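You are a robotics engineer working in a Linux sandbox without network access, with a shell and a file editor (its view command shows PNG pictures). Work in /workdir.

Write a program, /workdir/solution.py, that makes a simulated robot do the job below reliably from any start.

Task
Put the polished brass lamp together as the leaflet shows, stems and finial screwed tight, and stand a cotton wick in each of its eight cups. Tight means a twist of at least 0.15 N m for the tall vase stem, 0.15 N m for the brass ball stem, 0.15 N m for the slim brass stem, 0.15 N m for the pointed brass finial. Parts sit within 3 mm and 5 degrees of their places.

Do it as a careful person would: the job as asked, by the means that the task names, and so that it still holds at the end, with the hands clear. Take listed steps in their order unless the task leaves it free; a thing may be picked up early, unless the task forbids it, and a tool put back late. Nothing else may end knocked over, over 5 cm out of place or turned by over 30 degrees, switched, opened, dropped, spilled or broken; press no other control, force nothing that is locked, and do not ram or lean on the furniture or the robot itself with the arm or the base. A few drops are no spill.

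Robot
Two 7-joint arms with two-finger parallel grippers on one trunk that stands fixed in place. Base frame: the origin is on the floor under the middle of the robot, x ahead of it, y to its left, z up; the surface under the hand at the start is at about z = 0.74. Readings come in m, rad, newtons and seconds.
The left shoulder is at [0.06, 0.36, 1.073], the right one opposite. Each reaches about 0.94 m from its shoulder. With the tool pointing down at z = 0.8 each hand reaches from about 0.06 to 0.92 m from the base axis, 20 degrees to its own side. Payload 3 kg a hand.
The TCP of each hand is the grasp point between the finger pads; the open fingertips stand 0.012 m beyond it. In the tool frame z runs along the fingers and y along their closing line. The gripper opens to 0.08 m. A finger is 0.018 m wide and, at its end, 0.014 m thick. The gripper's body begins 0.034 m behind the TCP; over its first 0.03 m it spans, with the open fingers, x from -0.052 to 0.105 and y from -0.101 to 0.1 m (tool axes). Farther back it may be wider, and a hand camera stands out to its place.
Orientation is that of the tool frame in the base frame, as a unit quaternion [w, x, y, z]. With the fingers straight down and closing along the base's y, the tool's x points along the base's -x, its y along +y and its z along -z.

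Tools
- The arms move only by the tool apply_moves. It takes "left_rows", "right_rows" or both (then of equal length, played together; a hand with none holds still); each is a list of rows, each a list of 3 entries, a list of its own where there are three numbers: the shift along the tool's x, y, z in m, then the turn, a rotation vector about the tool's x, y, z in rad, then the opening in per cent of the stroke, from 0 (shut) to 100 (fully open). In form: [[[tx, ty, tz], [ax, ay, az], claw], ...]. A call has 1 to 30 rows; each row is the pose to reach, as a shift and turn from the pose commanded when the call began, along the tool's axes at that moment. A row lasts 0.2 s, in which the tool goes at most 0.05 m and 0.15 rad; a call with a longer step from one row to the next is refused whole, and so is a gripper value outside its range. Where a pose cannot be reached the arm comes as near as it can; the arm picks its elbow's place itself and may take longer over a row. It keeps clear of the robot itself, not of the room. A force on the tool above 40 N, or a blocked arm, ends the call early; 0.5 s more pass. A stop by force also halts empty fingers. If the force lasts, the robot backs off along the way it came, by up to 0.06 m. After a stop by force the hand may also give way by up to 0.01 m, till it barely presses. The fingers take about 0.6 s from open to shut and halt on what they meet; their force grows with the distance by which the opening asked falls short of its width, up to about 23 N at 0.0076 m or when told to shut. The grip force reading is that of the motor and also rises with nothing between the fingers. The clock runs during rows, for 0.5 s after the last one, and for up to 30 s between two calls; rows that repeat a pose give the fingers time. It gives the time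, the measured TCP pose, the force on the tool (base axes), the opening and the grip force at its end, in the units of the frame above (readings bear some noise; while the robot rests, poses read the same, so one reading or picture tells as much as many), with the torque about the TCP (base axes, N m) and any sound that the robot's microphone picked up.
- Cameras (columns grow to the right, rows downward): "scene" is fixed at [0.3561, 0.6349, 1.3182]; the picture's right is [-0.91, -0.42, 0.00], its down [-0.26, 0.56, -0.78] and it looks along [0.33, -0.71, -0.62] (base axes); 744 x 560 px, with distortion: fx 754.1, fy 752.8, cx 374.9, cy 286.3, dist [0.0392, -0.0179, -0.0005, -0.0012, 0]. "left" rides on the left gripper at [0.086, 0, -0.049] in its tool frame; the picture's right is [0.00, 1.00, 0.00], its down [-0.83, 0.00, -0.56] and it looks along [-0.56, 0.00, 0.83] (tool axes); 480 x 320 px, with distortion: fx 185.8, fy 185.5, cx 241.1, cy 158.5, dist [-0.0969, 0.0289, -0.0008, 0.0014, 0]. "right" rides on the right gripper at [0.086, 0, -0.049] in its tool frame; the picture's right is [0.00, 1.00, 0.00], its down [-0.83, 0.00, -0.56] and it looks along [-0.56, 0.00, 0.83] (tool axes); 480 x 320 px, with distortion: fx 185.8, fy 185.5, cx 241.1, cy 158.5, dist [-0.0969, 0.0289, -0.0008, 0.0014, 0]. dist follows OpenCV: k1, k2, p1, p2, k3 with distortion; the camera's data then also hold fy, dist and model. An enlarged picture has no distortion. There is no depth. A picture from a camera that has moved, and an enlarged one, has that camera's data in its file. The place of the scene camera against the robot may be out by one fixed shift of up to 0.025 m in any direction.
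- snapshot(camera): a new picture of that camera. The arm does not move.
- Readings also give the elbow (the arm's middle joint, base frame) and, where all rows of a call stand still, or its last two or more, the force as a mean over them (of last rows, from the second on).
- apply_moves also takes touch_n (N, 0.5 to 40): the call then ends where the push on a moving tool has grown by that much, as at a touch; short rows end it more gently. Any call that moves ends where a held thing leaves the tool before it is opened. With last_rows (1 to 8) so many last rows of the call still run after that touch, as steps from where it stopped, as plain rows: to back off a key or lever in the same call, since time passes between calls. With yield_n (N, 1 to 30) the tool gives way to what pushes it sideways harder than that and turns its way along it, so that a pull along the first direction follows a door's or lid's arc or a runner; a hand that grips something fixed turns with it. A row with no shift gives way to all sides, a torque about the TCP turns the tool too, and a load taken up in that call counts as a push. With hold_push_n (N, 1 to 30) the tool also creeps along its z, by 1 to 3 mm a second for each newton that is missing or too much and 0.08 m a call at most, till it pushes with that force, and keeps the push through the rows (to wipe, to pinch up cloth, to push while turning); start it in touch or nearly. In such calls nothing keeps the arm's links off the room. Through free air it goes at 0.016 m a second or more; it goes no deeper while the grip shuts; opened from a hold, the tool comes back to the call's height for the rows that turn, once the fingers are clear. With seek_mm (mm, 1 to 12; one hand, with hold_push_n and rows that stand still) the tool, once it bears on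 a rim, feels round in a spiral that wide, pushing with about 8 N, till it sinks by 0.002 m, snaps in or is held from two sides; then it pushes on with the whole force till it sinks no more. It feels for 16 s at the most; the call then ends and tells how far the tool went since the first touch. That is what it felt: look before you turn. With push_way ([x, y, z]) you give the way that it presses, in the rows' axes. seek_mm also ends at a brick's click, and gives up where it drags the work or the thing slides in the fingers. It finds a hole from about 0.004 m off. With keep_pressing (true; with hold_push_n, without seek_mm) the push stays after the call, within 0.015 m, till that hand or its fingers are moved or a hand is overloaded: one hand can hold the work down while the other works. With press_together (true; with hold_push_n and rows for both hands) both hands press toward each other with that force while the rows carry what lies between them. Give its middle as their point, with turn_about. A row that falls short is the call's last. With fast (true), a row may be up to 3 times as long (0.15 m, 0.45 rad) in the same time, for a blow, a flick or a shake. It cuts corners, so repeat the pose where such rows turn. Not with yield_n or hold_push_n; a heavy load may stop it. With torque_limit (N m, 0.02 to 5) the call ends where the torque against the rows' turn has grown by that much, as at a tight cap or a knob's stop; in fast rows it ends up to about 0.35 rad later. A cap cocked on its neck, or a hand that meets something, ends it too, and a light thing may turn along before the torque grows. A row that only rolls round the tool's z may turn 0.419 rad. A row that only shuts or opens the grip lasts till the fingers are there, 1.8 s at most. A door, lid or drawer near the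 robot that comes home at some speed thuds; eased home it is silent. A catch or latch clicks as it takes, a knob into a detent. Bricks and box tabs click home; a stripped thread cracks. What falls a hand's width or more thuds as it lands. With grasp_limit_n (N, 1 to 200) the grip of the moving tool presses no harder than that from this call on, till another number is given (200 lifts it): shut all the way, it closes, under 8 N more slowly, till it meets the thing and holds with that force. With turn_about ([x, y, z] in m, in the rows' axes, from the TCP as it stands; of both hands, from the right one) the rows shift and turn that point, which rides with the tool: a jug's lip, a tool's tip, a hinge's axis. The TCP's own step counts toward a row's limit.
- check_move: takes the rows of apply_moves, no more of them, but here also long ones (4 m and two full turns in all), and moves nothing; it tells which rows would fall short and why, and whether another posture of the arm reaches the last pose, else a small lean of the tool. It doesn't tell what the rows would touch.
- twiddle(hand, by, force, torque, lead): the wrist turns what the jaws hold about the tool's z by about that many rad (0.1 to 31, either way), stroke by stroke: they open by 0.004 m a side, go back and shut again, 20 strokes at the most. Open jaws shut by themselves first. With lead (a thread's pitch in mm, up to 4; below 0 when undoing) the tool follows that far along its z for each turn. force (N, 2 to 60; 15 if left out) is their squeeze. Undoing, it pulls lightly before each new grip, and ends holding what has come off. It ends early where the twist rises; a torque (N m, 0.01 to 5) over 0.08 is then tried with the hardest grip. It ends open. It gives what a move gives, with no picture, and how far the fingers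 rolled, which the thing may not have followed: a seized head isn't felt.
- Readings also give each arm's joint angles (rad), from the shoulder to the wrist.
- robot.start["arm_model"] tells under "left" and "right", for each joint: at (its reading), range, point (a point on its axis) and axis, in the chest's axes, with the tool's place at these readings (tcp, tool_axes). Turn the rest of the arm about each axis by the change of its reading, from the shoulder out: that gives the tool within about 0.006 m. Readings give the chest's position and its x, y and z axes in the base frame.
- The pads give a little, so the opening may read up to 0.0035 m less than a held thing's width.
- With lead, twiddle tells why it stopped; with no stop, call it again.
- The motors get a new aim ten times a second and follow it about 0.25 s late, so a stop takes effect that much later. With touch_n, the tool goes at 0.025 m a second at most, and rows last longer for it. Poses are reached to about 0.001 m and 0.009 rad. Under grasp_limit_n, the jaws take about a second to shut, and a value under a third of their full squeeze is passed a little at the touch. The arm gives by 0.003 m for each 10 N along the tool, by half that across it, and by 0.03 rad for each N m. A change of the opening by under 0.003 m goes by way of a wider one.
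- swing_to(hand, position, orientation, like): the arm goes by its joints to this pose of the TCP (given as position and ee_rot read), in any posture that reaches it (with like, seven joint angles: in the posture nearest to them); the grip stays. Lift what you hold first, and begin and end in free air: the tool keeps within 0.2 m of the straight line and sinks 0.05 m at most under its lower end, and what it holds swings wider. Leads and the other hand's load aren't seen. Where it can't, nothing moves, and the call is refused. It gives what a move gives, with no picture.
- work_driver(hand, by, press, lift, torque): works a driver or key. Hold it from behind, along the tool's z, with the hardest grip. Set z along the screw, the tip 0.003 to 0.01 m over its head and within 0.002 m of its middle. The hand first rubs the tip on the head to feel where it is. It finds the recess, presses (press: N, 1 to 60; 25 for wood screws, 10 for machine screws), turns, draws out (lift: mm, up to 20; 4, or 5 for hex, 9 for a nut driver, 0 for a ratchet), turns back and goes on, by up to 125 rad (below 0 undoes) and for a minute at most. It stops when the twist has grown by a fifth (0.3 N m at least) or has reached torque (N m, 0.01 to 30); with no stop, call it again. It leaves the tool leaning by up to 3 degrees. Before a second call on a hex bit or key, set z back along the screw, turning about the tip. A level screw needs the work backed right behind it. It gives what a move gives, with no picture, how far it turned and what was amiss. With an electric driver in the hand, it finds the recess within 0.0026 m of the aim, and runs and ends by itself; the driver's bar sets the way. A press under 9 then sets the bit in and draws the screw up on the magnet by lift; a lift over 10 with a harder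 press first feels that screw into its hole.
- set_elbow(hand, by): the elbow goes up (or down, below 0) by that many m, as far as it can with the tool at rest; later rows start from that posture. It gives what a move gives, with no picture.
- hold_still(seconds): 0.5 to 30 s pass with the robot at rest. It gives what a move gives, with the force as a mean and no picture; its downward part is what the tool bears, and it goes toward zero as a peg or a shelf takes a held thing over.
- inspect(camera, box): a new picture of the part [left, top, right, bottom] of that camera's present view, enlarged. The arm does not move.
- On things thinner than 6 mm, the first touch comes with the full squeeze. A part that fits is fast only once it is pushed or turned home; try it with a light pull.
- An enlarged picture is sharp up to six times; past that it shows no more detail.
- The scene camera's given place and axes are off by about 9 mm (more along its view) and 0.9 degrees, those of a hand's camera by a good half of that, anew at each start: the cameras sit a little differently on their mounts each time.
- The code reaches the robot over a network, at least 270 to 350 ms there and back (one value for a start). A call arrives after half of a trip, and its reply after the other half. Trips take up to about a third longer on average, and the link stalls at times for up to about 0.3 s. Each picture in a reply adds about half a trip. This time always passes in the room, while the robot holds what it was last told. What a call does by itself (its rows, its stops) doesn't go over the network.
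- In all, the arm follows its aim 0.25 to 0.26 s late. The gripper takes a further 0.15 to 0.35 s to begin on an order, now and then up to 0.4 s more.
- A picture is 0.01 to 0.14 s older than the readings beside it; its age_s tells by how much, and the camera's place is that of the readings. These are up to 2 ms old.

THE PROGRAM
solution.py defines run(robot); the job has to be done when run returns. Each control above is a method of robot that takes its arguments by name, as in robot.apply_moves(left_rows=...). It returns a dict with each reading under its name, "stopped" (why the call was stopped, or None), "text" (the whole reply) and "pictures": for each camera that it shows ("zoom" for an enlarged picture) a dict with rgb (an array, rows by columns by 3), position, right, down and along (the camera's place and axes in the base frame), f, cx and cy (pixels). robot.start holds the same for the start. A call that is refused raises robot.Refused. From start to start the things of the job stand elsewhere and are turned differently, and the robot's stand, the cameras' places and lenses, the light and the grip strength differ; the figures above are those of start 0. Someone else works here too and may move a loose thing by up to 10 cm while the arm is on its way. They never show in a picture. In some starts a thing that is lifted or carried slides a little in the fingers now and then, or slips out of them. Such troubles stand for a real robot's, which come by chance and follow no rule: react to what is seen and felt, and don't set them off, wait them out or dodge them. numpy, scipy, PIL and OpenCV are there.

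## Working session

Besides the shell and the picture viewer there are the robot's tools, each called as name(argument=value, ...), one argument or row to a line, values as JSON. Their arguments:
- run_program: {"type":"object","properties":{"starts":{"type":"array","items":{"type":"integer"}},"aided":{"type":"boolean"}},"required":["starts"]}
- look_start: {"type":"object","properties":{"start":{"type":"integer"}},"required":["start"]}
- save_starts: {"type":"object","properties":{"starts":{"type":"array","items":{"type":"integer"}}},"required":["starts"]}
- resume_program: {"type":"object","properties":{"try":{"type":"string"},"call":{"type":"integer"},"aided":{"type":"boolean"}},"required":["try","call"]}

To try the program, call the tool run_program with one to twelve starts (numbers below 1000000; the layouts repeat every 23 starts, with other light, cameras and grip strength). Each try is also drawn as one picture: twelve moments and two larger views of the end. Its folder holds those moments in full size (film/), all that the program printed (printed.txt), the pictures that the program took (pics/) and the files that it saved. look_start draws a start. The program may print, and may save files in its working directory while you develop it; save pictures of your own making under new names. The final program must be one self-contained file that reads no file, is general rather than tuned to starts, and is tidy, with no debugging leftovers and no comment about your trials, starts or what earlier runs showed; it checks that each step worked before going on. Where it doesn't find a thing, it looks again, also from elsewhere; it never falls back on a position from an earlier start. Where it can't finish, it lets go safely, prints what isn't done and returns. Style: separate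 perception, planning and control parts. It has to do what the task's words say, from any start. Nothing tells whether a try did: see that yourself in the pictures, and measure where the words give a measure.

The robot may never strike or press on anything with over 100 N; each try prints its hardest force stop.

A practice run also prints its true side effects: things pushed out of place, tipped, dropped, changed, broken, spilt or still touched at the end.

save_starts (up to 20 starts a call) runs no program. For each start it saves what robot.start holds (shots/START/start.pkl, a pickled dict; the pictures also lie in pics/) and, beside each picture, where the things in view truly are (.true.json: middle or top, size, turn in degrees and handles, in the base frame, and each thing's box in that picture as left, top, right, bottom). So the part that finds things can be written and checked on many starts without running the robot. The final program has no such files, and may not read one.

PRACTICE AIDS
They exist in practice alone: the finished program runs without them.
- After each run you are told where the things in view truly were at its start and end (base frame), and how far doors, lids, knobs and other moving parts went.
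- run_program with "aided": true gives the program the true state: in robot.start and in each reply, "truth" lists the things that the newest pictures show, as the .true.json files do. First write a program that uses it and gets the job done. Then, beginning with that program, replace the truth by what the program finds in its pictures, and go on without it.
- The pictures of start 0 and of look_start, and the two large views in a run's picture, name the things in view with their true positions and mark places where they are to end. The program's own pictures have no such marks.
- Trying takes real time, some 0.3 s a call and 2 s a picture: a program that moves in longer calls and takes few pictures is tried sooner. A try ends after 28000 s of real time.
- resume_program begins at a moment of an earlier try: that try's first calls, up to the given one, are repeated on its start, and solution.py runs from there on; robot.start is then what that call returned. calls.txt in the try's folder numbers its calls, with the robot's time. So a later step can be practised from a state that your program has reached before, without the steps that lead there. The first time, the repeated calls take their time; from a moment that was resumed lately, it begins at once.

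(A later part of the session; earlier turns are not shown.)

```bash
cd /workdir && cat src/a_head.py src/b_parts.py src/c_view.py
```

```text
"""Put the brass oil lamp together and stand a cotton wick in each of its cups.

The file has five parts: the lamp's parts, perception, planning, control and
the job itself. Lengths are in metres, except in outlines, which are in mm.
"""

import itertools
from collections import Counter
from contextlib import suppress
from dataclasses import dataclass, field, replace
from functools import cache, cached_property, partial

import cv2
import numpy as np
from scipy import ndimage
from scipy.optimize import linear_sum_assignment
from scipy.sparse.csgraph import dijkstra
from scipy.spatial import Delaunay, cKDTree
from scipy.spatial.transform import Rotation

MM = 0.001
UP = np.array([0.0, 0.0, 1.0])
TABLE_Z = 0.74
SIDES = ("left", "right")


class Trouble(Exception):
    """A step could not be done."""


def unit(vector):
    return vector / np.maximum(np.linalg.norm(vector, axis=-1, keepdims=True), 1e-12)


def turn(rotation_vector):
    return Rotation.from_rotvec(rotation_vector).as_matrix()


def wrap(angle, period=2 * np.pi):
    return (angle + period / 2) % period - period / 2


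@dataclass(frozen=True)
class Pose:
    """A place and the matrix whose columns are the axes there."""

    at: np.ndarray
    axes: np.ndarray = field(default_factory=lambda: np.eye(3))

    def __matmul__(self, other):
        return Pose(self.outward(other.at), self.axes @ other.axes)

    def outward(self, points):
        return points @ self.axes.T + self.at

    def inward(self, points):
        return (points - self.at) @ self.axes

    def inverse(self):
        return Pose(-self.at @ self.axes, self.axes.T)

    def shifted(self, shift):
        return Pose(self.at + shift, self.axes)

    @property
    def tilt(self):
        return np.arccos(np.clip(self.axes[2, 2], -1, 1))

    @property
    def yaw(self):
        return np.arctan2(self.axes[1, 0] - self.axes[0, 1], self.axes[0, 0] + self.axes[1, 1])


def on_table(point):
    return np.array([point[0], point[1], TABLE_Z])


def apart(one, other):
    """The level distance between points."""
    return np.linalg.norm(one[..., :2] - other[..., :2], axis=-1)


def upright(x, y, z, yaw=0.0):
    return Pose(np.array([x, y, z], float), turn(UP * yaw))


# --------------------------------------------------------------------------
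# The lamp's parts
# --------------------------------------------------------------------------

class Solid:
    """A body of revolution. Its outline (radius, height) runs from the bottom out, up and back in."""

    CELL = 0.25 * MM

    def __init__(self, outline, at=(0.0, 0.0, 0.0), blind=None):
        self.outline = np.array(outline, float) * MM
        self.at = np.array(at, float)
        self.blind = blind
        steps = np.diff(self.outline, axis=0)
        self.lengths = np.linalg.norm(steps, axis=1)
        self.normals = np.c_[steps[:, 1], -steps[:, 0]] / self.lengths[:, None]
        before, after = self.normals[:-1], self.normals[1:]
        self.bends = np.arctan2(before[:, 0] * after[:, 1] - before[:, 1] * after[:, 0], (before * after).sum(1))
        self.radius, self.height = self.outline.max(0)
        filled = np.zeros((int(self.height / self.CELL) + 6, int(self.radius / self.CELL) + 6), np.uint8)
        corners = np.round((self.outline / self.CELL + (0, 2)) * 16).astype(np.int32)
        cv2.fillPoly(filled, [corners], 1, shift=4)
        self.core = cv2.erode(filled, np.ones((3, 3), np.uint8)) > 0

    def holds(self, points):
        """Tell which points lie inside the body."""
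        local = points - self.at
        column = (np.hypot(local[..., 0], local[..., 1]) / self.CELL + 0.5).astype(int)
        row = (local[..., 2] / self.CELL + 2.5).astype(int)
        return self.core[np.clip(row, 0, len(self.core) - 1), np.minimum(column, self.core.shape[1] - 1)]

    def hides(self, points, eye):
        """Tell which points the body hides from the eye."""
        reach = np.hypot(self.radius, self.height / 2)
        ways = unit(eye - points)
        offsets = self.at + UP * self.height / 2 - points
        middle = (offsets * ways).sum(1)
        half = np.sqrt(np.maximum(reach ** 2 - (offsets ** 2).sum(1) + middle ** 2, 0))
        first, last = np.maximum(middle - half, MM), middle + half
        near = last > first
        hidden = np.zeros(len(points), bool)
        if near.any():
            along = np.linspace(first[near], last[near], int(np.clip(reach / MM * 1.5, 24, 80)), axis=1)
            hidden[near] = self.holds(points[near, None] + along[..., None] * ways[near, None]).any(1)
        return hidden

    def edges(self, eye, spacing):
        """Points on the creases and the limb as the eye sees them: places, tangents, outward ways, is-limb."""
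        local = eye - self.at
        distance, bearing = max(np.hypot(local[0], local[1]), 1e-6), np.arctan2(local[1], local[0])
        radial, axial = self.normals.T
        level = axial * (local[2] - self.outline[:-1, 1]) - radial * self.outline[:-1, 0]
        rows = []
        for i, (radius, height) in enumerate(self.outline[1:-1]):
            if radius < 0.5 * MM:
                continue
            count = max(12, int(2 * np.pi * radius / spacing))
            angles = (np.arange(count) + 0.5) * 2 * np.pi / count
            front = radial[i:i + 2, None] * distance * np.cos(angles) + level[i:i + 2, None] > 0
            limb = (front[0] != front[1]) & (self.bends[i] > 0)
            keep = limb | (front.all(0) & (abs(self.bends[i]) > 0.6))
            outward = unit(self.normals[i] + self.normals[i + 1])
            rows += [(a, radius, height, 0, 0, 1, *outward, edge) for a, edge in zip(angles[keep], limb[keep])]
        for i in np.flatnonzero(abs(level) < radial * distance):
            angle = np.arccos(-level[i] / (radial[i] * distance))
            count = int(self.lengths[i] / spacing + 0.7)
            step = self.outline[i + 1] - self.outline[i]
            for share, side in itertools.product((np.arange(count) + 0.5) / max(count, 1), (-1, 1)):
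                rows.append((side * angle, *(self.outline[i] + share * step), *unit(step), 0, *self.normals[i], 1))
        rows = np.array(rows, float).reshape(-1, 9)
        if self.blind is not None:
            rows = rows[abs(wrap(rows[:, 0] + bearing - self.blind[0])) > self.blind[1]]
        cos, sin = np.cos(rows[:, 0] + bearing), np.sin(rows[:, 0] + bearing)
        places = np.c_[rows[:, 1] * cos, rows[:, 1] * sin, rows[:, 2]] + self.at
        tangents = np.c_[rows[:, 3] * cos - rows[:, 5] * sin, rows[:, 3] * sin + rows[:, 5] * cos, rows[:, 4]]
        return places, tangents, np.c_[rows[:, 6] * cos, rows[:, 6] * sin, rows[:, 7]], rows[:, 8] > 0

    def rings(self, count):
        """The outline's corners swept round the axis, as circles of so many points."""
        angles = np.arange(count) * 2 * np.pi / count
        radii, heights = self.outline[:, :1], self.outline[:, 1:]
        return np.stack([radii * np.cos(angles), radii * np.sin(angles), heights + 0 * angles], -1) + self.at


@dataclass(frozen=True, eq=False)
class Part:
    """A kind of part.

    The seat is the height at which the next part rests on it. A part that can fall over has a balance: the height of
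    its centre of mass. A part that is screwed on has a lead, in mm, and needs so many turns.
    """

    name: str
    solids: tuple
    seat: float = 0.0
    grip_height: float = 0.0
    grip_width: float = 0.0
    balance: float = 0.0
    lead: float = 0.0
    turns: int = 0
    cups: tuple = ()

    @property
    def height(self):
        return max(solid.at[2] + solid.height for solid in self.solids)

    @property
    def radius(self):
        spout = SPOUT if self.cups else 0.0
        return max(np.hypot(*solid.at[:2]) + solid.radius for solid in self.solids) + spout

    @property
    def base_radius(self):
        return self.solids[0].outline[1, 0]

    def width_between(self, low, high):
        """How wide the part is at its widest between these heights."""
        core = self.solids[0].core[int(max(low, 0) / Solid.CELL) + 2:int(high / Solid.CELL) + 3]
        return 2 * (np.flatnonzero(core.any(0)).max() + 1) * Solid.CELL

    def lying(self, spot, heading, tilt):
        """Its pose when it lies on its side with its centre of mass over this spot."""
        axes = turn(UP * heading) @ turn([0, tilt, 0])
        height = (self.solids[0].outline @ (np.sin(tilt), -np.cos(tilt))).max()
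        return Pose(spot - axes[:, 2] * self.balance * (1, 1, 0) + UP * height, axes)


def stud(diameter, base, top):
    radius = 0.485 * diameter
    return [(radius, base), (radius, top - 0.13 * diameter), (0.39 * diameter, top), (0, top)]


def dish(name, bowl, count, ring, bore):
    """An oil dish: a hub in a bowl, with cups round its rim. The cups' spouts are left out."""
    hub = [(15.9, 8), (12.9, 11.4), (12.7, 28), (bore / 2, 28), (bore / 2, 0)]
    angles = np.arange(count) * 2 * np.pi / count
    places = [np.array([ring * np.cos(angle), ring * np.sin(angle), CUP_BASE]) * MM for angle in angles]
    solids = [Solid([(bore / 2, 0)] + bowl + hub)]
    solids += [Solid(CUP, place, (angle, 1.15)) for place, angle in zip(places, angles)]
    floors = tuple(place + UP * CUP[-1][1] * MM for place in places)
    return Part(name, tuple(solids), 28 * MM, 33.5 * MM, 25.4 * MM, cups=floors)


SPOUT = 7.5 * MM
CUP_BASE = 12.4
CUP = [(0, 0), (9.1, 0), (12.9, 2.3), (15.1, 9.1), (12.6, 9.1), (11.3, 2.8), (0, 2.8)]

FOOT = Part("lamp foot", (Solid(
    [(0, 0), (67.8, 0), (68, 4.4), (62.4, 5.7), (62.4, 10.9), (56.1, 15.1), (47, 22), (38, 28.5), (31, 34.5),
     (28.5, 39), (29.5, 40.5), (31, 42), (30.2, 45)] + stud(12, 45, 76)),), 45 * MM, 61 * MM, 12 * MM)
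COLLAR = Part("bell collar", (Solid(
    [(6.3, 0), (27.9, 0), (27.9, 7.2), (24, 13.8), (17.1, 20), (6.3, 20), (6.3, 0)]),), 20 * MM, 14 * MM, 56 * MM)
VASE = Part("tall vase stem", (Solid(
    [(0, 0), (15.7, 0), (15.7, 4), (14.4, 7.1), (14.8, 10), (17.7, 19.1), (18.4, 23.9), (17.6, 29), (16.6, 35),
     (13.9, 46), (12, 54), (12.5, 56.5), (16, 58.5), (16.1, 65)] + stud(10, 65, 90)),),
    65 * MM, 62 * MM, 32 * MM, 32 * MM, 1.75, 3)
RING = Part("flat ring", (Solid(
    [(5.3, 0), (25, 0), (26.9, 1.8), (27.6, 5.2), (28, 9), (27.3, 11.2), (21, 13), (14, 14), (5.3, 14), (5.3, 0)]),),
    14 * MM, 14 * MM, 56 * MM)
BALL = Part("ball stem", (Solid(
    [(0, 0), (14.8, 0), (15, 3), (16.6, 5.9), (20.5, 11.9), (21.3, 15.9), (21.6, 20), (21.5, 24), (20.1, 28),
     (16.4, 34), (14.6, 36.8), (16.1, 40)] + stud(8, 40, 79)),), 40 * MM, 47 * MM, 32 * MM, 22 * MM, 1.5, 3)
DISH5 = dish("five-cup dish", [(18, 0), (34, 5), (45, 12), (50, 17.7), (51.4, 20.5), (47.8, 20.5), (43, 14.5),
                               (35, 10.5), (25, 8.5)], 5, 62, 8.1)
SLIM = Part("slim stem", (Solid(
    [(0, 0), (12.7, 0), (12.7, 6), (11.4, 9), (11.2, 25.1), (12.8, 28.2), (13.6, 31), (13.1, 33.9), (11.2, 37),
     (11.4, 54), (12.5, 56.5), (14.8, 58.5), (15.2, 62)] + stud(6, 62, 101)),),
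    62 * MM, 68 * MM, 30 * MM, 34 * MM, 1.25, 3)
DISH3 = dish("three-cup dish", [(15, 0), (23, 5), (29, 12), (33, 17.9), (34.4, 20.5), (30.6, 20.5), (28, 14.5),
                                (24, 10.5), (20, 8.5)], 3, 45, 6.0)
FINIAL = Part("finial", (Solid(
    [(0, 0), (12.8, 0), (12.3, 11), (13.9, 16.1), (15.3, 22), (14.8, 28), (13.3, 34.2), (7.8, 42.1), (4.5, 52),
     (1.5, 63.9), (0, 63.9)]),), 64 * MM, 32 * MM, 30 * MM, 22 * MM, 1.0, 6)
WICK = Part("cotton wick", (Solid(
    [(0, 0), (7.2, 0), (9.4, 4), (9.6, 8), (9.4, 12.7), (7, 16), (4.6, 18), (3.4, 20), (2.8, 28.1), (1.1, 35.2),
     (0, 35.2)]),), 0.0, 19.5 * MM, 18.5 * MM, 9.5 * MM)
BRASS_PARTS = (FOOT, COLLAR, VASE, RING, BALL, DISH5, SLIM, DISH3, FINIAL)
ALL_PARTS = BRASS_PARTS + (WICK,) * 8


# --------------------------------------------------------------------------
# Perception
# --------------------------------------------------------------------------

class Camera:
    """What is learnt of a hand camera: how it sits on its mount, and what looks grey to it."""

    def __init__(self):
        self.mount = Pose(np.zeros(3))
        self.grey = np.ones(3, np.float32)
        self.margin = 8 * MM

    def learn_grey(self, views):
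        """Most of what is dim in pictures of the table is grey."""
        colours = np.concatenate([view.rgb[:view.size[1] // 2:4, ::4].reshape(-1, 3) for view in views]).astype(float)
        colours = colours[(colours.sum(1) > 90) & (colours.sum(1) < 400)]
        if len(colours):
            self.grey = np.median(colours / colours.mean(1, keepdims=True), axis=0).astype(np.float32)


class View:
    """One picture with its camera's geometry. Blockers tell which points the robot itself hides."""

    def __init__(self, picture, camera, blockers=()):
        self.camera = camera
        self.blockers = blockers
        self.rgb = picture["rgb"]
        self.size = np.array(self.rgb.shape[1::-1])
        axes = np.array([picture["right"], picture["down"], picture["along"]], float).T
        self.stated = Pose(np.array(picture["position"], float), Rotation.from_matrix(axes).as_matrix())
        self.focal = np.array([picture["f"], picture.get("fy", picture["f"])], float)
        self.centre = np.array([picture["cx"], picture["cy"]], float)
        self.dist = np.array(picture.get("dist", np.zeros(5)), float)

    @property
    def pose(self):
        return self.stated @ self.camera.mount

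    def pixels(self, local):
        """Project points given in the camera's own frame."""
        depth = np.maximum(local[..., 2], 1e-4)
        x, y = np.clip(local[..., 0] / depth, -3, 3), np.clip(local[..., 1] / depth, -3, 3)
        if self.dist.any():
            k1, k2, p1, p2, k3 = self.dist
            square = x * x + y * y
            gain = 1 + square * (k1 + square * (k2 + square * k3))
            x, y = (x * gain + 2 * p1 * x * y + p2 * (square + 2 * x * x),
                    y * gain + p1 * (square + 2 * y * y) + 2 * p2 * x * y)
        return np.stack([x, y], -1) * self.focal + self.centre

    def project(self, points):
        return self.pixels(self.pose.inward(points))

    def rays(self, pixels):
        """The ways in which these pixels look, in the base frame."""
        matrix = np.array([[self.focal[0], 0, self.centre[0]], [0, self.focal[1], self.centre[1]], [0, 0, 1]])
        flat = cv2.undistortPointsIter(np.array(pixels, float).reshape(-1, 1, 2), matrix, self.dist, None, None,
                                       (cv2.TERM_CRITERIA_COUNT, 20, 0))[:, 0]
        return unit(np.c_[flat, np.ones(len(flat))] @ self.pose.axes.T).reshape(*np.shape(pixels)[:-1], 3)

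    def onto_level(self, pixel, height):
        """The point at this height that the pixel shows."""
        ray = self.rays(pixel)
        return self.pose.at + ray * (height - self.pose.at[2]) / ray[2]

    def scale(self, point):
        """Pixels to the metre at this point."""
        return self.focal[0] / max(self.pose.inward(point)[2], 0.02)

    def shows(self, points, border=2):
        pixels = self.project(points)
        shown = ((pixels >= border) & (pixels < self.size - 1 - border)).all(-1)
        for blocker in self.blockers:
            shown &= ~blocker.hides(points, self.pose.at)
        return shown

    def colours(self, blur=0.0):
        balanced = self.rgb.astype(np.float32) / self.camera.grey
        return cv2.GaussianBlur(balanced, (0, 0), blur) if blur else balanced

    @cached_property
    def brass(self):
        """How much each pixel looks like brass, from 0 to 1."""
        red, green, blue = np.moveaxis(self.colours(0.7), -1, 0)
        yellow = (green - blue) / (red + green + blue + 25)
        redness = (red - green) / (np.abs(red - blue) + 10)
        brass = np.clip((yellow - 0.07) / 0.07, 0, 1) * np.clip((0.56 - redness + (yellow - 0.12) * 2) / 0.1, 0, 1)
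        glare = (self.rgb[..., 0] >= 250) & (self.rgb[..., 1] >= 235)
        labels, count = ndimage.label(glare)
        if count:
            grown = ndimage.grey_dilation(labels, size=(5, 5)) * ~glare
            warm = ndimage.sum_labels((red - blue) / (red + 20) - 0.22, grown, np.arange(1, count + 1))
            brass[np.r_[False, warm > 0][labels]] = 1
        return brass

    @cached_property
    def features(self):
        """Brightness and yellowness, scaled so that an edge counts alike in both."""
        red, green, blue = np.moveaxis(self.colours(0.8), -1, 0)
        total = red + green + blue
        return np.dstack([0.5 * np.log(total + 90), 2.5 * (green - blue) / (total + 45)])

    @cached_property
    def slopes(self):
        return slopes_of(self.features).reshape(*self.size[::-1], 4)


def slopes_of(features):
    """How each feature changes along the rows and down the columns."""
    return np.stack([cv2.Sobel(features, cv2.CV_32F, *order, scale=1 / 8) for order in ((1, 0), (0, 1))], -1)


def squareness(slopes, normals, noise):
    """How clearly there is an edge across these normals, from 0 to 1."""
    across = ((slopes * normals[..., None, :]).sum(-1) ** 2).sum(-1)
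    return (across / ((slopes ** 2).sum((-2, -1)) + noise ** 2)) ** 2


def sample(image, pixels):
    """Read an image between its pixels."""
    flat = pixels.reshape(-1, 2).astype(np.float32)
    padded = np.resize(flat, (-(-max(len(flat), 1) // 256), 256, 2))
    values = cv2.remap(image, padded, None, cv2.INTER_LINEAR, borderMode=cv2.BORDER_REPLICATE)
    return values.reshape(-1, *image.shape[2:])[:len(flat)].reshape(*pixels.shape[:-1], *image.shape[2:])


@dataclass
class Model:
    """Solids that move as one, and where they are."""

    solids: tuple
    pose: Pose

    def hides(self, points, eye):
        points, eye = self.pose.inward(points), self.pose.inward(eye)
        return np.any([solid.hides(points, eye) for solid in self.solids], axis=0)

    def edges(self, view, others=(), gap=6):
        """The edges in view, every gap pixels: points in the model's frame, outward normals, is-limb."""
        eye = view.pose.at
        spacing = max(gap / view.scale(self.pose.at), 0.8 * MM)
        found = [solid.edges(self.pose.inward(eye), spacing) for solid in self.solids]
        points, tangents, outward, limb = (np.concatenate(column) for column in zip(*found))
        places = self.pose.outward(points)
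        keep = view.shows(places, 4)
        for model in (self, *others):
            keep[keep] = ~model.hides(places[keep], eye)
        pixels = view.project(places[keep])
        along = unit(view.project(self.pose.outward(points[keep] + 1e-4 * tangents[keep])) - pixels)
        normals = np.c_[along[:, 1], -along[:, 0]]
        away = view.project(self.pose.outward(points[keep] + 1e-4 * outward[keep])) - pixels
        return points[keep], normals * np.where((normals * away).sum(1) < 0, -1, 1)[:, None], limb[keep]

    def silhouette(self, view):
        mask = np.zeros(view.size[::-1], np.uint8)
        for solid in self.solids:
            rings = np.round(view.project(self.pose.outward(solid.rings(24))) * 8).astype(np.int32)
            for i in range(len(rings) - 1):
                cv2.fillConvexPoly(mask, cv2.convexHull(rings[i:i + 2].reshape(-1, 2)), 1, shift=3)
        return mask


def find_edges(features, pixels, normals, reach):
    """Look along each normal for the clearest edge near by. Gives its offset in pixels and its clearness."""
    count = int(reach) + 2
    offsets = np.arange(-count, count + 1.0)
    across = np.array([-2.0, 0.0, 2.0])[:, None, None, None] * np.c_[normals[:, 1], -normals[:, 0]][:, None]
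    strips = sample(features, pixels[:, None] + offsets[:, None] * normals[:, None] + across).mean(0)
    slopes = np.linalg.norm(strips[:, 2:] - strips[:, :-2], axis=-1) / 2
    before, here, after = slopes[:, :-2], slopes[:, 1:-1], slopes[:, 2:]
    merit = np.sqrt(here) * ((here >= before) & (here > after)) / (1 + (offsets[2:-2] / (0.8 * reach)) ** 2)
    rows, best = np.arange(len(pixels)), merit.argmax(1)
    before, here, after = before[rows, best], here[rows, best], after[rows, best]
    fraction = np.clip(0.5 * (after - before) / np.maximum(2 * here - before - after, 1e-6), -0.5, 0.5)
    return offsets[2:-2][best] + fraction, np.clip((here - 0.006) / 0.018, 0, 1) * (merit[rows, best] > 0)


class Trace:
    """A model's edges matched to those of one picture."""

    def __init__(self, view, model, reach, others=()):
        self.view = view
        self.points, self.normals, self.limb = model.edges(view, others)
        self.scale = view.scale(model.pose.at)
        pixels = view.project(model.pose.outward(self.points))
        self.reach = np.clip(reach * self.scale, 2.5, 30)
        offsets, self.clear = find_edges(view.features, pixels, self.normals, self.reach)
        self.found = pixels + offsets[:, None] * self.normals

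    def misses(self, pose):
        """How far each edge in the picture lies outside the model's, in metres at the model."""
        return ((self.found - self.view.project(pose.outward(self.points))) * self.normals).sum(1) / self.scale

    def support(self, pose):
        """The share of the model's limb that the picture bears out."""
        close = abs(self.misses(pose)) < max(0.6 * MM, 1.0 / self.scale)
        return (self.clear * close)[self.limb].sum() / max(self.limb.sum(), 20)

    def detail(self, pose):
        """How exactly the picture shows all the model's edges. This tells parts of like outline apart."""
        return (self.clear * np.exp(-(self.misses(pose) / (0.3 * MM)) ** 2)).sum() / max(len(self.clear), 20)


def solve(misses, weights, widths, priors, rounds=4):
    """Robust least squares. The unknowns start at zero, and each is held there by its prior deviation."""
    values = np.zeros(len(priors))
    start = misses(values)
    slopes = np.stack([(misses(1e-5 * step) - start) / 1e-5 for step in np.eye(len(priors))], 1)
    for _ in range(rounds):
        errors = start + slopes @ values
        trust = weights / (widths ** 2 + errors ** 2) ** 2 * widths ** 2 / 4
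        system = slopes.T @ (slopes * trust[:, None]) + np.diag(np.asarray(priors) ** -2.0)
        values = np.linalg.solve(system, -slopes.T @ (trust * start))
    return values


def nudged(pose, step, pivot=0.0):
    """The pose after a shift and a turn (base axes) about the point at this height of its own axis."""
    centre = pose.outward(UP * pivot)
    rotation = turn(step[3:6])
    return Pose(centre + step[:3] + rotation @ (pose.at - centre), rotation @ pose.axes)


def fit(model, views, freedom, reach=3 * MM, others=(), pivot=0.0):
    """Fit a model to pictures. Freedom lists shifts and turns (6 numbers each) by which it may be out.

    Gives the pose and the share of the model's limb that the pictures bear out.
    """
    freedom = np.array(freedom, float)
    pose, traces = model.pose, []
    for width in np.geomspace(max(reach, 0.8 * MM), 0.8 * MM, 5):
        traces = [Trace(view, Model(model.solids, pose), width, others) for view in views]
        traces = [trace for trace in traces if len(trace.points) > 8]
        if not traces:
            return model.pose, 0.0
        weights = np.concatenate([trace.clear * np.where(trace.limb, 1, 0.5) for trace in traces])
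        widths = np.concatenate([np.full(len(trace.points), 0.4 * trace.reach / trace.scale) for trace in traces])

        def misses(values, pose=pose, traces=traces):
            moved = nudged(pose, values @ freedom, pivot)
            return np.concatenate([trace.misses(moved) for trace in traces])

        pose = nudged(pose, solve(misses, weights, widths, np.ones(len(freedom))) @ freedom, pivot)
    return pose, float(np.mean([trace.support(pose) for trace in traces]))


SLIDING = np.diag([5 * MM, 5 * MM, 0, 0, 0, 0.2])[[0, 1, 5]]
STANDING = np.diag([5 * MM, 5 * MM, 3 * MM, 0, 0, 0.2])[[0, 1, 2, 5]]
TUMBLING = np.diag([5 * MM, 5 * MM, 4 * MM, 0.2, 0.2, 0.2])
```

```bash
cd /workdir && cat src/d_find.py src/e_calib.py
```

```text
@dataclass
class Fingers:
    """The fingers and the palm of a gripper, as far as they hide things from its camera."""

    tool: Pose
    opening: float
    margin: float = 2.5 * MM

    def hides(self, points, eye):
        half = self.opening / 2
        boxes = [((-0.035, -0.1, -0.07), (0.024, 0.1, -0.036))]
        for side in (-1, 1):
            boxes.append(((-0.009, side * half, -0.012), (0.009, side * (half + 0.014), 0.012)))
            boxes.append(((-0.011, side * (half + 0.002), -0.04), (0.011, side * (half + 0.026), -0.01)))
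        origin = self.tool.inward(eye)
        ways = self.tool.inward(points) - origin
        inverse = 1 / np.where(abs(ways) < 1e-9, 1e-9, ways)
        hidden = np.zeros(points.shape[:-1], bool)
        for corners in boxes:
            low = (np.min(corners, 0) - self.margin - origin) * inverse
            high = (np.max(corners, 0) + self.margin - origin) * inverse
            enter, leave = np.minimum(low, high).max(-1), np.maximum(low, high).min(-1)
            hidden |= (enter < leave) & (enter < 1) & (leave > 0)
        return hidden


class Cover:
    """Things that hide the table in one picture."""

    def __init__(self, view, things):
        self.view = view
        mask = np.zeros(view.size[::-1], np.uint8)
        for thing in things:
            mask |= thing.model.silhouette(view)
        self.mask = cv2.dilate(mask, np.ones((3, 3), np.uint8))

    def hides(self, points, _eye):
        return sample(self.mask, self.view.project(points)) > 0


@dataclass(eq=False)
class Thing:
    """A part, and where it was last seen."""

    part: Part
    pose: Pose

    @property
    def model(self):
        return Model(self.part.solids, self.pose)

    @property
    def middle(self):
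        return self.pose.outward(UP * self.part.height / 2)

    @property
    def ends(self):
        return self.pose.outward(np.outer((0, self.part.height), UP))

    @property
    def fallen(self):
        return self.pose.tilt > 0.3

    def floor_of(self, cup):
        return self.pose.outward(self.part.cups[cup])


AREA = np.array([[0.24, -0.70], [1.12, 0.70]])
CELL = 5 * MM


def area_grid(cell, height):
    """Points over the whole work area, one to a cell."""
    x, y = np.meshgrid(*(np.arange(low, high, cell) for low, high in AREA.T), indexing="ij")
    return np.dstack([x, y, np.full_like(x, height)])


def vote(views, images, points):
    """Average what the pictures hold at these points. Steep and near views count most."""
    total, weight = np.zeros(points.shape[:-1]), np.full(points.shape[:-1], 1e-6)
    for view, image in zip(views, images):
        rays = view.pose.at - points
        share = view.shows(points) * unit(rays)[..., 2] ** 2
        total += share * sample(image, view.project(points))
        weight += share
    return total / np.maximum(weight, 0.6)


def match_silhouette(model, view, reach):
    """Slide a model's silhouette over the picture's brass. Gives how well it fits (up to 1) and the level shift there."""
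    shape = model.silhouette(view)
    left, top, width, height = cv2.boundingRect(shape)
    if width < 3 or height < 3:
        return 0.0, np.zeros(3)
    scale = view.scale(model.pose.at)
    band, slack = int(max(3, 0.007 * scale)), int(max(1, reach * scale))
    border = band + slack
    shape = np.pad(shape[top:top + height, left:left + width], band)
    near = cv2.dilate(shape, cv2.getStructuringElement(cv2.MORPH_ELLIPSE, (2 * band + 1,) * 2)) - shape
    window = np.pad(view.brass, border, mode="edge")[top:top + height + 2 * border, left:left + width + 2 * border]
    common, stray = (cv2.matchTemplate(window, t.astype(np.float32), cv2.TM_CCORR) for t in (shape, near))
    overlap = common / (shape.sum() + stray)
    row, column = np.unravel_index(overlap.argmax(), overlap.shape)
    middle = model.pose.outward(np.mean([solid.at + UP * solid.height * 0.3 for solid in model.solids], axis=0))
    found = view.onto_level(view.project(middle) + (column - slack, row - slack), middle[2])
    return float(overlap.max()), found - middle


def postures(part, spot, fallen):
    """The poses that a part may have on this spot: a dish in all its turns, and lying down if it may have fallen."""
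    yaws = np.linspace(0, 2 * np.pi / len(part.cups), 9)[:-1] if part.cups else [0.0]
    poses = [upright(*spot, yaw) for yaw in yaws]
    if fallen and part.balance:
        poses += [part.lying(spot, heading, 1.68) for heading in np.arange(16) * np.pi / 8]
    return poses


def best_match(part, poses, views, reach):
    """Match a brass part to pictures, near each of these poses. Gives the best fit and the pose that goes with it."""
    results = []
    for pose in poses:
        overlaps, shifts = zip(*(match_silhouette(Model(part.solids, pose), view, reach) for view in views))
        results.append((np.mean(overlaps), pose.shifted(np.median(shifts, axis=0))))
    return max(results, key=lambda result: result[0])


def clearest(views, point, count, border=18):
    """The views that show this point largest."""
    around = point + np.array([[0, 0, 0], [0, 0, 0.05], [0.02, 0, 0], [-0.02, 0, 0], [0, 0.02, 0], [0, -0.02, 0]])
    showing = [view for view in views if view.shows(around, border).all()]
    return sorted(showing, key=lambda view: np.linalg.norm(view.pose.at - point))[:count]


def brass_spots(views):
    """Places on the table where the pictures agree that something of brass stands, and the areas there."""
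    cell = 4 * MM
    grid = area_grid(cell, TABLE_Z + 8 * MM)
    agreed = vote(views, [view.brass for view in views], grid)
    labels, count = ndimage.label(ndimage.binary_opening(agreed > 0.72, np.ones((3, 3))))
    spots = [on_table(grid[labels == label].mean(0)) for label in range(1, count + 1)]
    return list(zip(spots, np.bincount(labels.ravel())[1:] * cell ** 2))


def guess_brass(views, parts, fallen=False):
    """For each brass spot, list the things that it may be, each with how well it fits, the best first."""
    guesses = []
    for spot, area in brass_spots(views):
        chosen, options = clearest(views, spot, 5), []
        for part in parts:
            if chosen and 0.2 < area / (np.pi * part.solids[0].radius ** 2) < (8 if fallen else 4):
                poses = postures(part, spot, fallen)
                matches = [best_match(part, group, chosen, 0.025) for group in ([poses] if part.cups else zip(poses))]
                options += [(overlap, Thing(part, pose)) for overlap, pose in matches]
        options = sorted((option for option in options if option[0] > 0.35), key=lambda option: -option[0])
        if options:
            guesses.append(options)
    return guesses


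def share_out(guesses, least):
    """Give each part to one spot at most, so that all fit best together. Gives the fits and the things."""
    parts = list(dict.fromkeys(thing.part for options in guesses for _, thing in options))
    scores, things = np.zeros((len(guesses), len(parts))), {}
    for i, options in enumerate(guesses):
        for score, thing in sorted(options, key=lambda option: option[0]):
            pair = i, parts.index(thing.part)
            scores[pair], things[pair] = score, thing
    return [(scores[pair], things[pair]) for pair in zip(*linear_sum_assignment(-scores)) if scores[pair] > least]


def slide_edges(model, view, reach, others=()):
    """Slide a model's limb over the picture's edges. Gives the level shift at which they match best."""
    points, normals, limb = model.edges(view, others)
    if limb.sum() < 10:
        return np.zeros(3)
    every = 1 + limb.sum() // 120
    points, normals = model.pose.outward(points[limb][::every]), normals[limb][::every]
    middle = points.mean(0)
    shrink = min(1.0, 1 / (0.8 * MM * view.scale(middle)))
    features = cv2.resize(view.features, None, fx=shrink, fy=shrink, interpolation=cv2.INTER_AREA)
    slack = int(reach * view.scale(middle) * shrink) + 1
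    slopes = np.pad(slopes_of(features), [(slack + 1,) * 2] * 2 + [(0, 0)] * 2)
    corners = ((view.project(points) + 0.5) * shrink + 1).astype(int)
    score = sum(squareness(slopes[row:row + 2 * slack + 1, column:column + 2 * slack + 1], normal, 0.02)
                for (column, row), normal in zip(corners, normals.astype(np.float32)))
    row, column = np.unravel_index(cv2.GaussianBlur(score, (0, 0), 1).argmax(), score.shape)
    return view.onto_level(view.project(middle) + np.array([column - slack, row - slack]) / shrink, middle[2]) - middle


def looks_right(model, part, view, others=()):
    """The share of a part's surface in view that has the colour of its kind, brass or cotton."""
    rows, columns = np.nonzero(cv2.erode(model.silhouette(view), np.ones((5, 5), np.uint8)))
    every = 1 + len(rows) // 300
    pixels = np.c_[columns[::every], rows[::every]].astype(float)
    if len(pixels) < 5:
        return 0.0
    depth = np.linalg.norm(model.pose.outward(UP * part.height / 2) - view.pose.at)
    points = view.pose.at + view.rays(pixels) * depth
    seen = view.shows(points)
    for other in others:
        seen &= ~other.hides(points, view.pose.at)
    brass = sample(view.brass, pixels[seen])
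    if part is WICK:
        paleness = view.colours().min(-1)
        pale = sample(paleness, pixels[seen]) > min(0.9 * np.quantile(paleness, 0.3), 50)
        return float(((1 - brass) * pale).sum() / max(seen.sum(), 5))
    return float(brass.sum() / max(seen.sum(), 5))


def locate(thing, view, reach, others=()):
    """Find a thing that is within reach of its pose. Gives its pose and how well the picture bears it out."""
    part = thing.part
    starts = [thing.pose, thing.pose.shifted(slide_edges(thing.model, view, reach, others))]
    if part is not WICK:
        turned = postures(part, thing.pose.at, False)
        if thing.fallen:
            turned = [nudged(thing.pose, np.r_[0, 0, 0, UP * yaw], part.balance) for yaw in np.arange(-3, 4) * 0.1]
        starts.append(best_match(part, turned, [view], reach)[1])
    results = []
    for start in starts:
        pose, support = fit(Model(part.solids, start), [view], SLIDING, 2.5 * MM, others, part.balance)
        colour = looks_right(Model(part.solids, pose), part, view, others)
        results.append((pose, support * min(1.0, colour / 0.6)))
    return max(results, key=lambda result: result[1])


def enough(part):
    """The least support by which a part counts as seen. A dish's model lacks the spouts, and a wick's is very plain."""
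    return 0.38 if part.cups else 0.5 if part is WICK else 0.45


def triangulate(thing, views, others=()):
    """Fit a thing to pictures from several places, with its height free, and its tilt too if it has fallen."""
    ray = thing.middle - views[-1].pose.at
    tilts = (0.0, -0.2, 0.2) if thing.fallen else (0.0,)
    results = []
    for rise, tilt in itertools.product((0.0, -4 * MM, 4 * MM), tilts):
        step = np.r_[ray * rise / ray[2], unit(np.cross(UP, thing.pose.axes[:, 2])) * tilt]
        start = Model(thing.part.solids, nudged(thing.pose, step, thing.part.balance))
        results.append(fit(start, views, TUMBLING if thing.fallen else STANDING, 2 * MM, others, thing.part.balance))
        if results[-1][1] > 0.85:
            break
    pose = max(results, key=lambda result: result[1])[0]
    rise = pose.at[2] - thing.pose.at[2]
    return pose.shifted(-ray * rise / ray[2]) if abs(rise) < 2 * MM and not thing.fallen else pose


def cup_floor(dish, cup, view, others=()):
    """Where a picture shows the middle of a cup's floor."""
    pose, support = fit(Model((dish.part.solids[1 + cup],), dish.pose), [view], SLIDING[:2] * 0.3, 2 * MM, others)
    return replace(dish, pose=pose if support > 0.4 else dish.pose).floor_of(cup)


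def lean_of(thing, view, others=()):
    """How far a picture shows a thing to lean."""
    return fit(thing.model, [view], TUMBLING[[0, 1, 3, 4]], 2 * MM, others, thing.part.balance)[0].tilt


def recognise(thing, view, others=()):
    """Tell how surely an enlarged picture shows this thing about where it is thought to be, and where it is."""
    pose, support = locate(thing, view, 0.012, others)
    if thing.part is not WICK:
        support *= 0.5 + 0.8 * Trace(view, Model(thing.part.solids, pose), MM, others).detail(pose)
    return support, Thing(thing.part, pose)


def covered(place, things):
    """Tell whether one of these things stands on this place of the table."""
    return any(apart(place, thing.pose.at) < thing.part.solids[0].radius + 6 * MM
               for thing in things if thing.pose.at[2] < TABLE_Z + 0.02)


def refit_held(thing, tool, view, loose=False):
    """Fit a part that may have slid down between the fingers. Gives its pose and the support now and before.

    A brass part may also have swung a little, and a loose hold, on a wick's thin end, may let it lean any way.
    """
    x, y, _ = tool.axes.T
    down, still = unit(y * y[2] - UP), np.zeros(3)
    pivot = np.clip(thing.pose.inward(tool.at)[2], 0, thing.part.height)
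    good = 0.8 if thing.part is WICK else 0.5

    def search(turns, freedom):
        best = thing.pose, 0.0
        for rotation, slide in itertools.product(turns, (0, 4 * MM, 8 * MM, 0.014)):
            if best[1] < good:
                start = Model(thing.part.solids, nudged(thing.pose, np.r_[down * slide, rotation], pivot))
                best = max(best, fit(start, [view], freedom, 2.5 * MM, pivot=pivot), key=lambda result: result[1])
        return best

    sliding = [[*down * 2 * MM, *still], [*y * 0.3 * MM, *still]]
    pose, support = search([still], sliding)
    if support < good and (loose or thing.part is not WICK):
        swings, leans = ((0, -0.2, 0.2, -0.45, 0.45), (0, -0.3, 0.3)) if loose else ((0, -0.12, 0.12), (0,))
        swinging = [[*np.cross(y, down) * MM, *still], [*still, *y * 0.08], [*still, *x * (0.1 if loose else 0.01)]]
        swung = search([y * swing + x * lean for swing in swings for lean in leans], sliding + swinging)
        if swung[1] > max(support + 0.1, 0.75 if loose else 0.6):
            pose, support = swung
    return pose, support, Trace(view, thing.model, MM).support(thing.pose)


def pale_spots(dish, view, others):
    """Places in a dish where a picture shows a patch that is pale and not brass, the largest first."""
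    inside = cv2.erode(dish.model.silhouette(view), np.ones((3, 3), np.uint8)) > Cover(view, others).mask
    paleness = view.colours(1).min(-1)
    pale = inside & (view.brass < 0.3) & (paleness > np.quantile(paleness[inside], 0.6) if inside.any() else False)
    labels = ndimage.label(ndimage.binary_opening(pale, np.ones((3, 3))))[0]
    areas = np.bincount(labels.ravel())[1:] / view.scale(dish.pose.at) ** 2
    spots = []
    for label in np.argsort(-areas)[:3]:
        if areas[label] > (8 * MM) ** 2:
            pixel = np.argwhere(labels == label + 1).mean(0)[::-1]
            spots.append(view.onto_level(pixel, dish.pose.at[2] + 0.022) - UP * 0.01)
    return spots


def bright_table(views):
    """For each cell of the work area, the share of pictures in which it is much brighter than the table."""
    grid = area_grid(CELL, TABLE_Z)
    middle = grid[20:120, 60:220].reshape(-1, 3)
    images = []
    for view in views:
        grey = view.colours(1).mean(2)
        table = sample(grey, view.project(middle[view.shows(middle)]))
        images.append((grey > 1.8 * np.quantile(table if len(table) else grey, 0.35) + 10).astype(np.float32))
    return vote(views, images, grid)


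def calibrate(sightings):
    """Adjust the cameras' mounts and the things' poses till all pictures agree.

    Sightings are pairs of a view and a brass thing in it that stands on the table.
    """
    traces = []
    for view, thing in sightings:
        pose, support = locate(thing, view, 0.02)
        pose, support = fit(Model(thing.part.solids, pose), [view], STANDING, 2 * MM)
        if support > 0.3:
            if thing.part.cups:
                slip = wrap(pose.yaw - thing.pose.yaw, 2 * np.pi / len(thing.part.cups))
                pose = upright(*pose.at, thing.pose.yaw + slip)
            traces.append((Trace(view, Model(thing.part.solids, pose), MM), thing))
    if not traces:
        raise Trouble("no brass part could be made out")
    cameras = list(dict.fromkeys(trace.view.camera for trace, _ in traces))
    things = list(dict.fromkeys(thing for _, thing in traces))
    priors = np.r_[np.tile([0.006] * 3 + [0.012] * 3, len(cameras)), np.tile([0.02, 0.02, 0.2], len(things))]

    for width in np.array([10, 4, 1.5, 0.8, 0.5, 0.4, 0.3]) * MM:
        if width < MM:
            traces = [(Trace(trace.view, thing.model, 2.5 * width), thing) for trace, thing in traces]
        mounts, poses = [camera.mount for camera in cameras], [thing.pose for thing in things]

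        def misses(values, mounts=mounts, poses=poses, traces=traces):
            for camera, mount, step in zip(cameras, mounts, values[:6 * len(cameras)].reshape(-1, 6)):
                camera.mount = mount @ Pose(step[:3], turn(step[3:]))
            for thing, pose, (x, y, yaw) in zip(things, poses, values[6 * len(cameras):].reshape(-1, 3)):
                thing.pose = nudged(pose, np.array([x, y, 0, 0, 0, yaw * bool(thing.part.cups)]))
            return np.concatenate([trace.misses(thing.pose) for trace, thing in traces])

        weights = np.concatenate([trace.clear * np.where(trace.limb, 1, 0.5) * 40 / max(len(trace.points), 40)
                                  for trace, _ in traces])
        widths = np.concatenate([np.full(len(trace.points), max(width, 0.8 / trace.scale)) for trace, _ in traces])
        misses(solve(misses, weights, widths, priors))
    for camera in cameras:
        camera.margin = 2.5 * MM
```

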